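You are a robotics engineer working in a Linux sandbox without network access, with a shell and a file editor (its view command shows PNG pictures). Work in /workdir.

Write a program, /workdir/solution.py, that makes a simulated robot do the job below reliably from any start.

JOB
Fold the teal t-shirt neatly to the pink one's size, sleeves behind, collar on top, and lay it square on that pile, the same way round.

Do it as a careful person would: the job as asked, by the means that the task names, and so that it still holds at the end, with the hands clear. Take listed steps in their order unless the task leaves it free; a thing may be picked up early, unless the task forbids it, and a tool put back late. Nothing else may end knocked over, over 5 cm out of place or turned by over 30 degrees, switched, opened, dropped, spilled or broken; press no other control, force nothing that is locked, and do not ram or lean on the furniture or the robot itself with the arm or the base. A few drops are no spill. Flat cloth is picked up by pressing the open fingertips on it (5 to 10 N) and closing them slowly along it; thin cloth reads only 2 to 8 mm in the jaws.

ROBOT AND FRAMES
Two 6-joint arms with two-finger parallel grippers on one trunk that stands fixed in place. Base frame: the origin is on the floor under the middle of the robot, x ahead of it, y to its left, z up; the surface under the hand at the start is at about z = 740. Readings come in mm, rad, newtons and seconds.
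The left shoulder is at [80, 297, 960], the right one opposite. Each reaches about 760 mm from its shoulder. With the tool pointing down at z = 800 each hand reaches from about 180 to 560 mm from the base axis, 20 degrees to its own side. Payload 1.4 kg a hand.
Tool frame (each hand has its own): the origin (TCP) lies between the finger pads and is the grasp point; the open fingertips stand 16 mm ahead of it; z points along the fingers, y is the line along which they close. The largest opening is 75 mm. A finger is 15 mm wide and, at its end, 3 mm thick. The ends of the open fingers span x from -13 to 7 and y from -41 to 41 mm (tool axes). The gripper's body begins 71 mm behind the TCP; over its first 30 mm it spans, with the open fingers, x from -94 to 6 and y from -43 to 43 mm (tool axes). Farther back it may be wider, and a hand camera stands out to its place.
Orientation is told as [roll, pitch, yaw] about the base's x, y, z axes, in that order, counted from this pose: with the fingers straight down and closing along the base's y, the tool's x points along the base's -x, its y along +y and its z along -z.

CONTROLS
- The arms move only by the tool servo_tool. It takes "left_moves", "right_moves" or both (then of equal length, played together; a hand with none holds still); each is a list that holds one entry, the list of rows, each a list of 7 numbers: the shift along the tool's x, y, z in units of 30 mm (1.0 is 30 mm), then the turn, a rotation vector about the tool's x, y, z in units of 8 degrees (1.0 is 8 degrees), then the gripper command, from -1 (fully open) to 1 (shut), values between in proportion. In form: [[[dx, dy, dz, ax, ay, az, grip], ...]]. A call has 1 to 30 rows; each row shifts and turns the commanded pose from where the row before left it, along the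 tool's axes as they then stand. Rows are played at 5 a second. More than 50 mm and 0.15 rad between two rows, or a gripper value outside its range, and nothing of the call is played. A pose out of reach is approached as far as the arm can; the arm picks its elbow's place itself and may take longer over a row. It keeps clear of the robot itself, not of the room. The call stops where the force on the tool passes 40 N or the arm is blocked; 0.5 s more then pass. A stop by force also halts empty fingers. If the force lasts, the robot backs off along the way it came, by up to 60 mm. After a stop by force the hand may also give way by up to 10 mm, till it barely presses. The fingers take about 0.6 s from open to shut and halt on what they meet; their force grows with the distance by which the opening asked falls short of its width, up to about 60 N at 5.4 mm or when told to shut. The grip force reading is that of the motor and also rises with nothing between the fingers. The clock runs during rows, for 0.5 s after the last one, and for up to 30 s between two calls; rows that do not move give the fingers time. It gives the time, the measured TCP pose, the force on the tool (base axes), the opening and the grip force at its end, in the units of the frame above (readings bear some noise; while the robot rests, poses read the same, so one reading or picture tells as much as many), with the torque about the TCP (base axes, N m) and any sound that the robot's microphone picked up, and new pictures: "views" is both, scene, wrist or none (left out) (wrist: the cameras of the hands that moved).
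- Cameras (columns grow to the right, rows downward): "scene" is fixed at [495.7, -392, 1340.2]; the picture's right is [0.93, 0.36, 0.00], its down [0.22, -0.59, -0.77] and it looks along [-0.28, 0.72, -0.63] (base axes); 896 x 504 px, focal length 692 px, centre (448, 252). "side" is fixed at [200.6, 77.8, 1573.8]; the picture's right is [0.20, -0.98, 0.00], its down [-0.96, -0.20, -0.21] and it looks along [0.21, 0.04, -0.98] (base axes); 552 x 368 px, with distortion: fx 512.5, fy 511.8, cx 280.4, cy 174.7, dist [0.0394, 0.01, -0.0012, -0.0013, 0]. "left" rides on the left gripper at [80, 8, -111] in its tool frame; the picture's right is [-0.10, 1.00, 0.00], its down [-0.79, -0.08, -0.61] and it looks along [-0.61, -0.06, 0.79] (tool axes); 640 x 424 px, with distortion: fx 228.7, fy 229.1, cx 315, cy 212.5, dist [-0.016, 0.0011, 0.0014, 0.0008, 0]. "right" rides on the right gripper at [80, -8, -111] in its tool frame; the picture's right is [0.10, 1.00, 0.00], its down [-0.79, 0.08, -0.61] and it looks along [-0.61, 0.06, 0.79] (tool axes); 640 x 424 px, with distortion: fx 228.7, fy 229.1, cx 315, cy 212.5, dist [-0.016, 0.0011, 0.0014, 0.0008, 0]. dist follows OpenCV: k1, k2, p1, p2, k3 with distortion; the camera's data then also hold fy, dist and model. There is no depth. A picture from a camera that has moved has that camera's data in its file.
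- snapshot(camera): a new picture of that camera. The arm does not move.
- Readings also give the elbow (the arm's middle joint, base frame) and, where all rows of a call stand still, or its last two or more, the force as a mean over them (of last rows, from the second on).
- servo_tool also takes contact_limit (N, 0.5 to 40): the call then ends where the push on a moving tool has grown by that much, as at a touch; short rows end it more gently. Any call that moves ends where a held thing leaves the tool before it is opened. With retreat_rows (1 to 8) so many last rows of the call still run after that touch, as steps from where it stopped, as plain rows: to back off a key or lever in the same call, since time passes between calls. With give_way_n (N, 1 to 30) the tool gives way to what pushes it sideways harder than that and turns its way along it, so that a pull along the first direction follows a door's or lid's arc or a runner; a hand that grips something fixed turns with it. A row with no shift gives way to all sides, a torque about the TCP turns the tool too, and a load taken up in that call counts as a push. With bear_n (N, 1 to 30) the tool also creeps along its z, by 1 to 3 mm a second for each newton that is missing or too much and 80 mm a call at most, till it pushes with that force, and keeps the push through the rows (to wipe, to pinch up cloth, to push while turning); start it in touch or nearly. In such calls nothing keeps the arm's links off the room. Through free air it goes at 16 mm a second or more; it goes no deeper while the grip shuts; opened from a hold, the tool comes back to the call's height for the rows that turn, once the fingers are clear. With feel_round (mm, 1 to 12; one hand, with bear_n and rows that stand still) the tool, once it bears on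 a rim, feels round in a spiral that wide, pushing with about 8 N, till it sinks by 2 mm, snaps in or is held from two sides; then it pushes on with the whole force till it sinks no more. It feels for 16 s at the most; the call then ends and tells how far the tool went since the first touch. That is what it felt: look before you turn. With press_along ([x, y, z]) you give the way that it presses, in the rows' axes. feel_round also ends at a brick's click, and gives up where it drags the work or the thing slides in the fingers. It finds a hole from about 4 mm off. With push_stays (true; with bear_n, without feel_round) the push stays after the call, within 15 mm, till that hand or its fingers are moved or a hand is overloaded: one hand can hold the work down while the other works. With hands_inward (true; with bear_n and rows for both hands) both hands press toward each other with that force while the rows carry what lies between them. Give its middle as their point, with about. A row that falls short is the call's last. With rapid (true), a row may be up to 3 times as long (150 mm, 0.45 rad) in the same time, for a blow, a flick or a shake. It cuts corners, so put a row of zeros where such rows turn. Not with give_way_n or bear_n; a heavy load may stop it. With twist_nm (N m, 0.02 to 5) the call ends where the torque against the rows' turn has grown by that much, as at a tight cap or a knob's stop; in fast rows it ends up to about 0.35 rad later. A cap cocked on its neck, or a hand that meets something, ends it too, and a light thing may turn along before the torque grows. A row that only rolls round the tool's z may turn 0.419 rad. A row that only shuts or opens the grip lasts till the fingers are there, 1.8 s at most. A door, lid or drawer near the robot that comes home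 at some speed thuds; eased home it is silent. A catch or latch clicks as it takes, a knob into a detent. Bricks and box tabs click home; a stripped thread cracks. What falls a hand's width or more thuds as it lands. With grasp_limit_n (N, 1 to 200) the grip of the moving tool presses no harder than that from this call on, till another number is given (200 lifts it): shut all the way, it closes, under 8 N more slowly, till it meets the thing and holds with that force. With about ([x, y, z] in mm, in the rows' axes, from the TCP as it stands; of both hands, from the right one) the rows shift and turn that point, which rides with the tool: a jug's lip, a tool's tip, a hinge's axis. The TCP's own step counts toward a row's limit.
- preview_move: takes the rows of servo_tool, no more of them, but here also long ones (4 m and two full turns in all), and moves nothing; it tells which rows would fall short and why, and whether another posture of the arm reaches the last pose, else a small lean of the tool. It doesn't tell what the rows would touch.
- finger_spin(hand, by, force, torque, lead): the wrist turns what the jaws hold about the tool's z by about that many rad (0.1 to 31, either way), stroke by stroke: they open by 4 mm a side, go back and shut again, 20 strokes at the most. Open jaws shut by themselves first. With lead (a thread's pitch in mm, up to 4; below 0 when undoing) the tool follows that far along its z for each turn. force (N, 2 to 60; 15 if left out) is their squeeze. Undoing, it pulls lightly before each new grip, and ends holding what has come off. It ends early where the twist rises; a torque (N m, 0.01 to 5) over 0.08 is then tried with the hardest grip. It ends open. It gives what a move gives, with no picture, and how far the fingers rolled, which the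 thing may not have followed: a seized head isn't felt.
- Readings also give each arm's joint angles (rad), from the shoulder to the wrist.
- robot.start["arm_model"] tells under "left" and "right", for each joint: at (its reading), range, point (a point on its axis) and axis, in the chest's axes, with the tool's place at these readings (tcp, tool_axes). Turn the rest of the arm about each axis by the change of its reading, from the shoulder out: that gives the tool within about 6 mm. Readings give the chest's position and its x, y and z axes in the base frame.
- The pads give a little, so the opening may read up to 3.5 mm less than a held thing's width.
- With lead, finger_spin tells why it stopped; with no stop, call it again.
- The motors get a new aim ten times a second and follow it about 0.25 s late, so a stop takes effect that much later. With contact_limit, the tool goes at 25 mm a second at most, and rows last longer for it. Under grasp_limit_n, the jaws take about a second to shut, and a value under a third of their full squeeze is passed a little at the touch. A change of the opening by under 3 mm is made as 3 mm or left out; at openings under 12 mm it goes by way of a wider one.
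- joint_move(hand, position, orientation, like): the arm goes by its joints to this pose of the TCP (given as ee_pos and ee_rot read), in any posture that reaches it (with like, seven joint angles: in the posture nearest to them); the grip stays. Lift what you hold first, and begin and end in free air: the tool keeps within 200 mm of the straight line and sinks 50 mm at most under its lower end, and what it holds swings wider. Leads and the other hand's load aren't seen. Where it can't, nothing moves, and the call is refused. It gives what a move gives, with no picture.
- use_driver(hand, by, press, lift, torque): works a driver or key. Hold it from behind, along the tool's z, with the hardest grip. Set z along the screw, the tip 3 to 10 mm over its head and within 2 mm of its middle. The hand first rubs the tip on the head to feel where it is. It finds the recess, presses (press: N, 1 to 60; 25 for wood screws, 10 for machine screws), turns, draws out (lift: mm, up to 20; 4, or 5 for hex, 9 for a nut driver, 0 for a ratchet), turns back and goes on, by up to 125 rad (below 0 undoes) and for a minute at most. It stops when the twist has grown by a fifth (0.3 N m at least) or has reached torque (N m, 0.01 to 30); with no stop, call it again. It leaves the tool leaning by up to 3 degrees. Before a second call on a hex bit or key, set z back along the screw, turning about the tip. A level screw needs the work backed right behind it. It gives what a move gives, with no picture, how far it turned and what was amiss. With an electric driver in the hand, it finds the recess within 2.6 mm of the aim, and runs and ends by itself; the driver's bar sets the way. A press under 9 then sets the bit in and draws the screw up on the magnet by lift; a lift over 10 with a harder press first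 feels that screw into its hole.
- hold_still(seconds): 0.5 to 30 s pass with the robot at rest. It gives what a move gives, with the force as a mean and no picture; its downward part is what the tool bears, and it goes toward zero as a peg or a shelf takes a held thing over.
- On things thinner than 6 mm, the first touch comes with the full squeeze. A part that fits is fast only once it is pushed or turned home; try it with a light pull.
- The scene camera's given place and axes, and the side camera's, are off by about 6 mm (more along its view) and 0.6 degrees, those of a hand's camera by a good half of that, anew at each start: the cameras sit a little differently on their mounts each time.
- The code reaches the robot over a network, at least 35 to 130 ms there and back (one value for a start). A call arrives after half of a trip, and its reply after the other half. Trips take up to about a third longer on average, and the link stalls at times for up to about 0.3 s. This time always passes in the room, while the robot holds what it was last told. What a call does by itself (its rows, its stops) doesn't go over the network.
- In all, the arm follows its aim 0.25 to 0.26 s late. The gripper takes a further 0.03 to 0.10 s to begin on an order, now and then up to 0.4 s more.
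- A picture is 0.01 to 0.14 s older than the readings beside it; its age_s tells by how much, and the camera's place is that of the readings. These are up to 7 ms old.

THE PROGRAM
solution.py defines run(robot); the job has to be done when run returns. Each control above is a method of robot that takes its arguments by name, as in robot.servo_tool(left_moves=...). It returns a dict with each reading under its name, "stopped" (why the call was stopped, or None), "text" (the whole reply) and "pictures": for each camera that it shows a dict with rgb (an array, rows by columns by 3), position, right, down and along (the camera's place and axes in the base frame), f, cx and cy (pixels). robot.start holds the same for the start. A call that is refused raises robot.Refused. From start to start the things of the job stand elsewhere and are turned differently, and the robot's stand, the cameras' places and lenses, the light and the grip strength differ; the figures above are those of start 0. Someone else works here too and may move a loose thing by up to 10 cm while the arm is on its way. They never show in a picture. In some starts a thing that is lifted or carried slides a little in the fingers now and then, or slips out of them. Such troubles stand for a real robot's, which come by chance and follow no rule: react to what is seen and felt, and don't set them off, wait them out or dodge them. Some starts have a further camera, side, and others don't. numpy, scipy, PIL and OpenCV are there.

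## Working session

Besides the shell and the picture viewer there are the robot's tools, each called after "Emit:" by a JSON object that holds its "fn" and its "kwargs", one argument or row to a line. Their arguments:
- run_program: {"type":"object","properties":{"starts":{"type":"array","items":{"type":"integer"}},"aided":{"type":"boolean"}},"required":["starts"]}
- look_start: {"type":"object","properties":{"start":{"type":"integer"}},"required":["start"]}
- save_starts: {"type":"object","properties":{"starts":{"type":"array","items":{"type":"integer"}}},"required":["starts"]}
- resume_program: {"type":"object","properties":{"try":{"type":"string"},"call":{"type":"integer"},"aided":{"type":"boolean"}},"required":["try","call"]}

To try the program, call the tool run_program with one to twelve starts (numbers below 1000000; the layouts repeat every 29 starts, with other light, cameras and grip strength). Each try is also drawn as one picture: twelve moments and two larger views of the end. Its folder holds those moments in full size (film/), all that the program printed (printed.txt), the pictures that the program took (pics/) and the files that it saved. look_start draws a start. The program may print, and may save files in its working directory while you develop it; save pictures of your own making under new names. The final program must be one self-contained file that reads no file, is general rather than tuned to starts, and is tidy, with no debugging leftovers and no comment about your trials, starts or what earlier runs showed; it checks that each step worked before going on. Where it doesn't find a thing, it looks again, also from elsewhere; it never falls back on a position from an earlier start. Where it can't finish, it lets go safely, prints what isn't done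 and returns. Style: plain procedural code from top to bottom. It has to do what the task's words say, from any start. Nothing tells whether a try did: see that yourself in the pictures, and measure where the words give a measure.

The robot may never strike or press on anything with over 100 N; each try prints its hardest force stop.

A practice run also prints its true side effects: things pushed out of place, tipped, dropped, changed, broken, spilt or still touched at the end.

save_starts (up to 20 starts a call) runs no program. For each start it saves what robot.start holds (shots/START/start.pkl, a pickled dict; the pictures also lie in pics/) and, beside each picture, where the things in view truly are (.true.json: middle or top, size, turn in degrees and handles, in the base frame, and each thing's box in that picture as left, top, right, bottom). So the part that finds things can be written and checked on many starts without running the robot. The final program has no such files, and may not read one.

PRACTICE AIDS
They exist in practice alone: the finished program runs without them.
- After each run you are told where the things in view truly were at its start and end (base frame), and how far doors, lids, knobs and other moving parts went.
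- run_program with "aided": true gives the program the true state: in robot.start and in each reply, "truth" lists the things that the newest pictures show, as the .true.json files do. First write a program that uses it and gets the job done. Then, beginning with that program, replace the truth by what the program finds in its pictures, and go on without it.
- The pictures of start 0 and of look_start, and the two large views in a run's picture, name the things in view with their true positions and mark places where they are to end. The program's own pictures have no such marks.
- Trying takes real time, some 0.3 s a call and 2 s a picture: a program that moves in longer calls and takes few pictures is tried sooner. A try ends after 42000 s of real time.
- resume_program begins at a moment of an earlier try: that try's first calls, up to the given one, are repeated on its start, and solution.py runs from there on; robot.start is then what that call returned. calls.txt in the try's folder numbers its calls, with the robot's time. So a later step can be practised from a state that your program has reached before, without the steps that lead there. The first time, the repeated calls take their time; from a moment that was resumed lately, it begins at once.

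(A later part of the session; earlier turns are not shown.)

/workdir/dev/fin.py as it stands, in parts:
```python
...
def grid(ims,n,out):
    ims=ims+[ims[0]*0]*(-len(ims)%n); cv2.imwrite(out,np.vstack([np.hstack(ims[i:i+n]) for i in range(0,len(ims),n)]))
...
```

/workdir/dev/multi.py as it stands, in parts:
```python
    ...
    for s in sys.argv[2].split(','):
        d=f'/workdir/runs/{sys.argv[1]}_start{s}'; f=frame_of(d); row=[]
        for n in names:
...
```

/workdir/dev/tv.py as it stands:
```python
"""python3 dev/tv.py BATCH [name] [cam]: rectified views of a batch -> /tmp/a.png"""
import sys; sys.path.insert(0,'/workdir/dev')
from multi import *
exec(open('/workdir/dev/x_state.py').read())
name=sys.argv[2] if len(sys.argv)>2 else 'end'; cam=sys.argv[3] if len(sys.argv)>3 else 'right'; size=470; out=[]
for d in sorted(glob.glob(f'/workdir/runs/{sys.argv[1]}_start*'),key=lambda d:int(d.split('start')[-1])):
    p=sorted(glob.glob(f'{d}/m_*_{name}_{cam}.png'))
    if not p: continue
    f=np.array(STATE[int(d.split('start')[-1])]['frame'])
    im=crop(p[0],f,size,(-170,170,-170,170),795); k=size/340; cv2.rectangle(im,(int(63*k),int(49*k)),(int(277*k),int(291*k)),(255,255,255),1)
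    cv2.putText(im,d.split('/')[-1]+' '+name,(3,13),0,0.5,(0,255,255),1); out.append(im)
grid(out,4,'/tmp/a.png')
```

View /tmp/b.png

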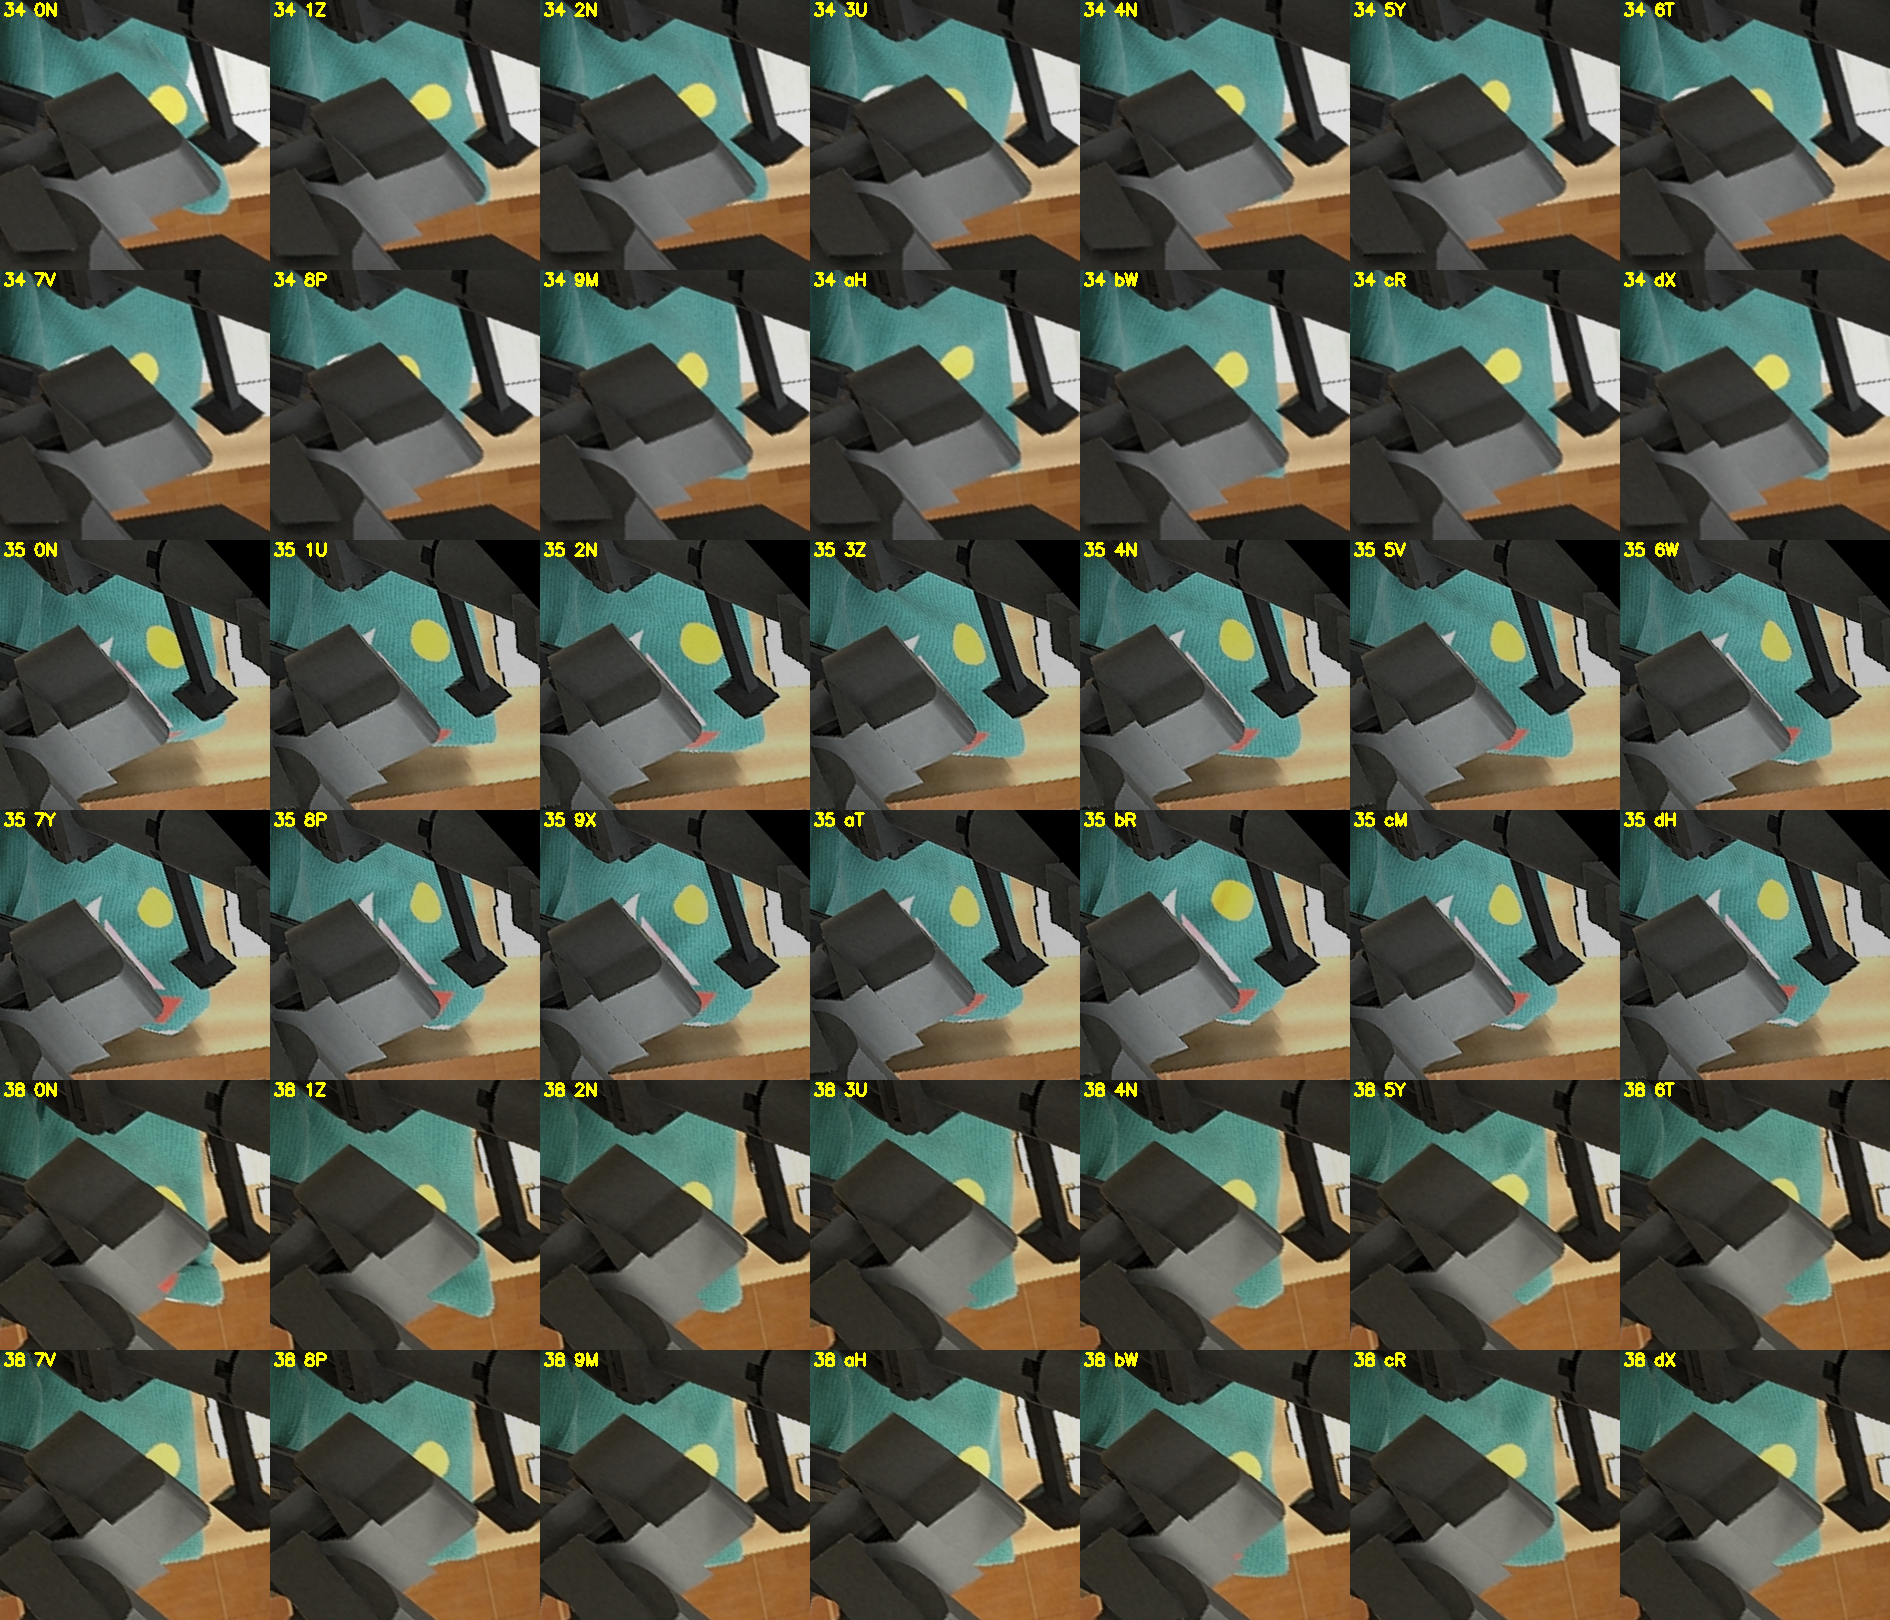

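View /tmp/a.png

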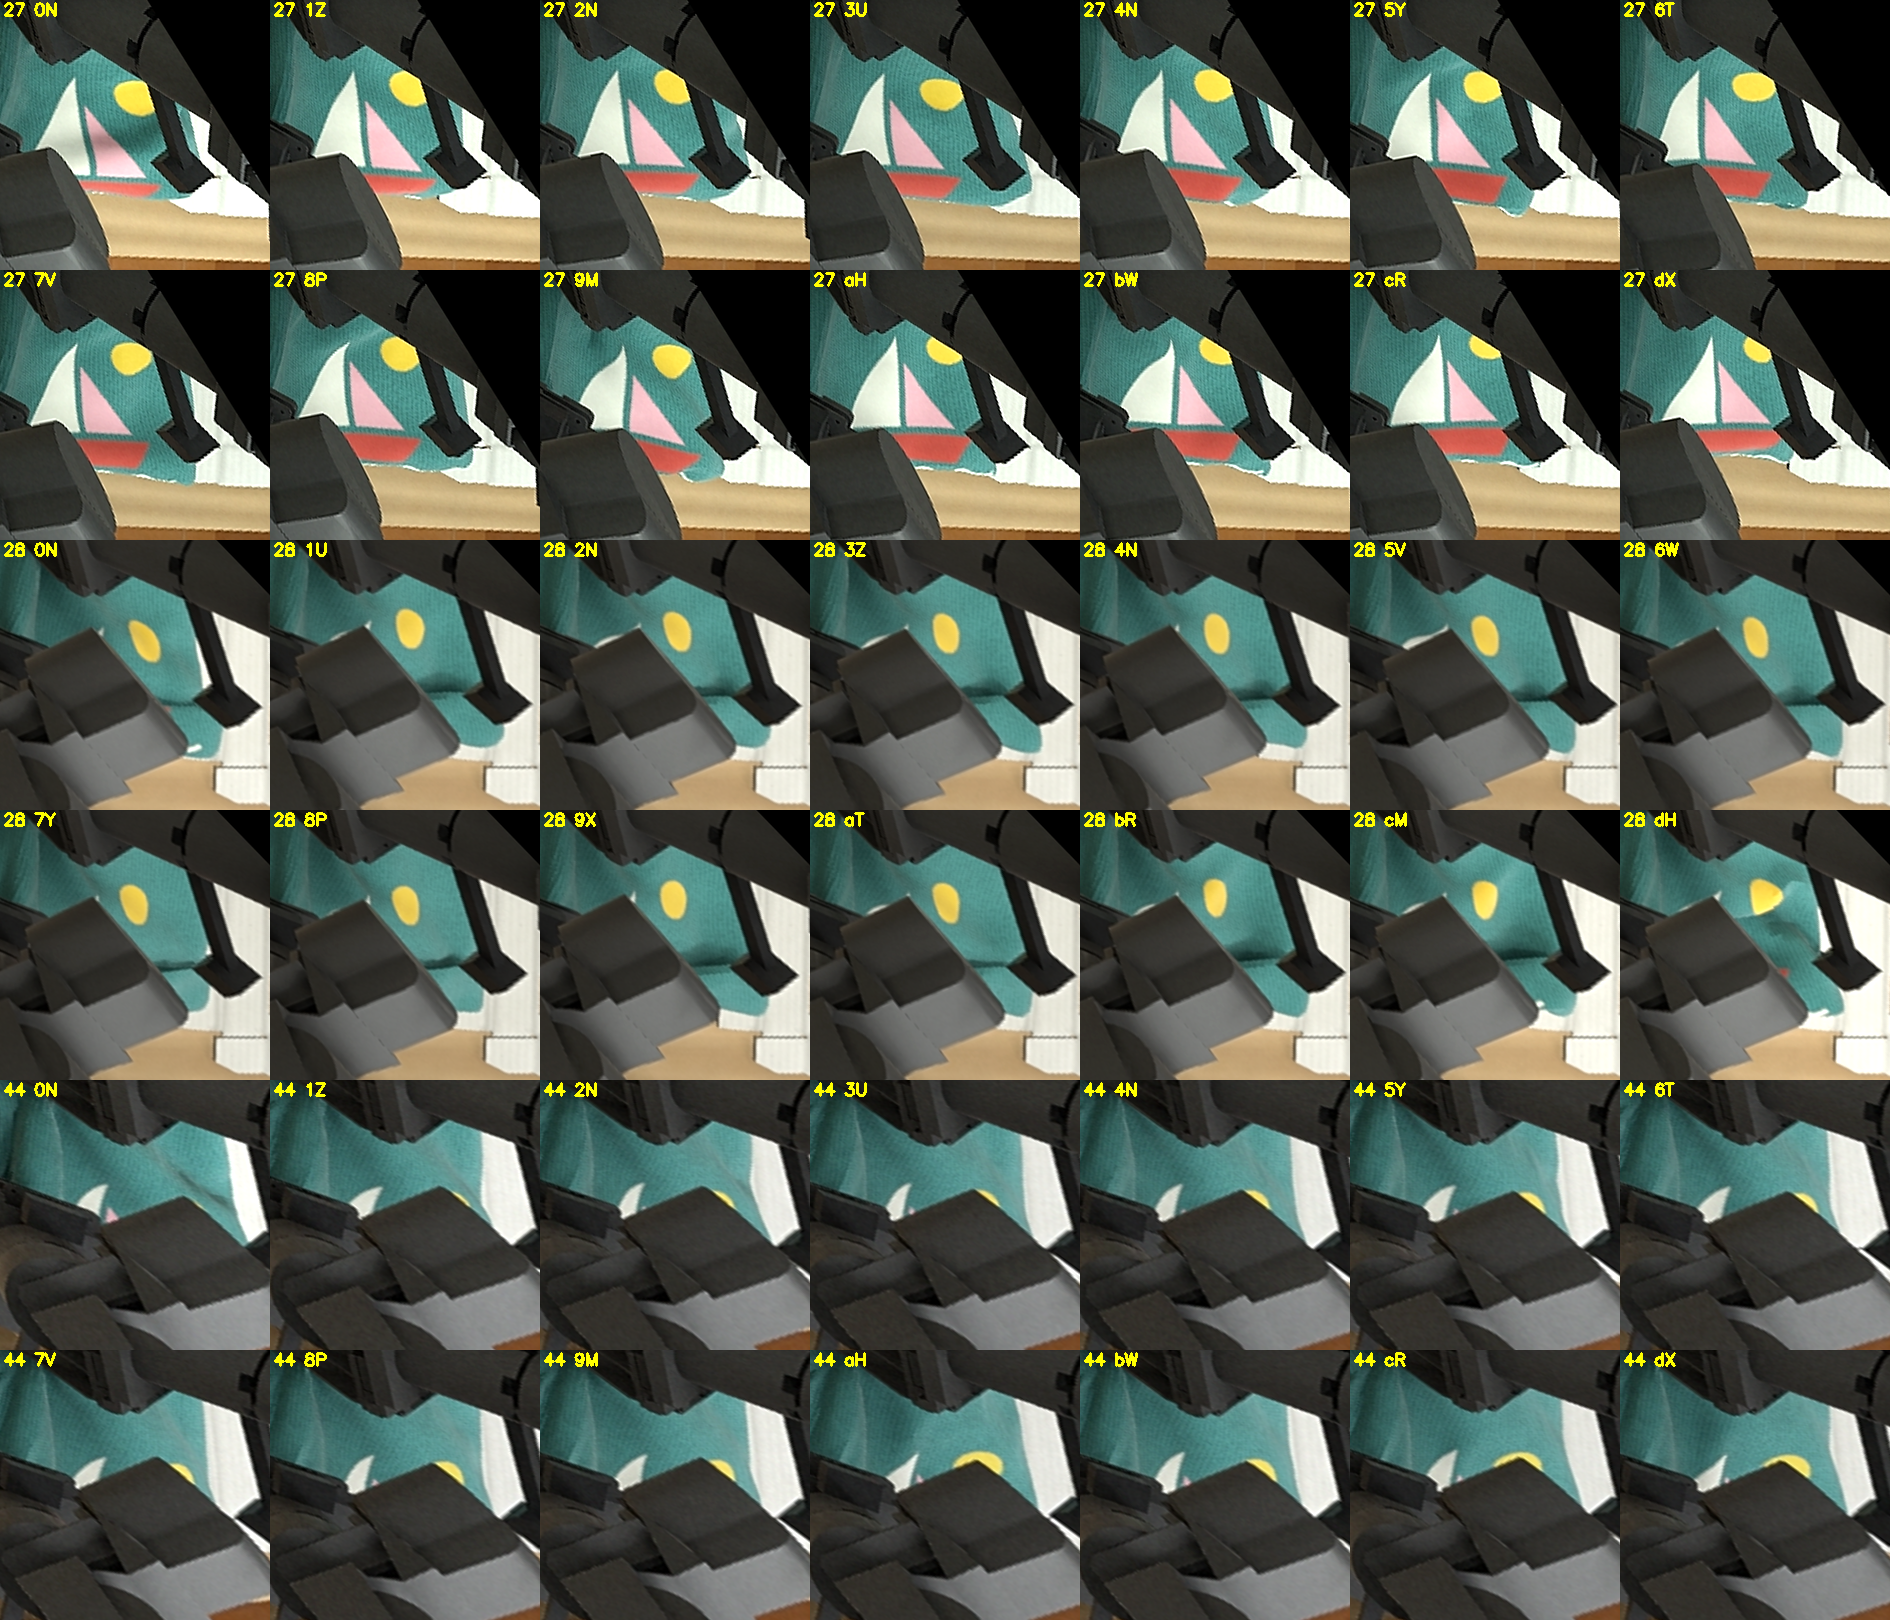

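```bash
cd /workdir; cat > /tmp/r.py <<'E'
import sys; sys.path.insert(0,'/workdir/dev')
from multi import *
out=[]; size=315
for s in sys.argv[2].split(','):
    d=f'/workdir/runs/{sys.argv[1]}_start{s}'
    for k in sys.argv[3].split(','):
      for what in ('hang','swing','end'):
        p=glob.glob(f'{d}/m_*_{k}?_{what}_left.png')[0]
        if what=='end': im=cv2.resize(cv2.imread(p)[130:300,150:370],(size,220),interpolation=cv2.INTER_CUBIC)
        else: im=cv2.resize(cv2.imread(p)[110:340,300:640],(size,220),interpolation=cv2.INTER_AREA)
        g=im[...,1][(im[...,2].astype(int)*1.4<im[...,1])]; im=(im*(150/max(np.percentile(g,80),1) if len(g)>100 else 1)).clip(0,255).astype(np.uint8)
        cv2.putText(im,s+' '+p.split('/')[-1].split('_')[2],(3,15),0,0.55,(0,0,255),2); out.append(im)
grid(out,6,'/tmp/a.png')
E
python3 /tmp/r.py 030 34,35,38,27,28,13,44,63,67,56 0,1; cp /tmp/a.png /tmp/b.png; python3 dev/tv.py 030 end
```

```text
(no output)
```

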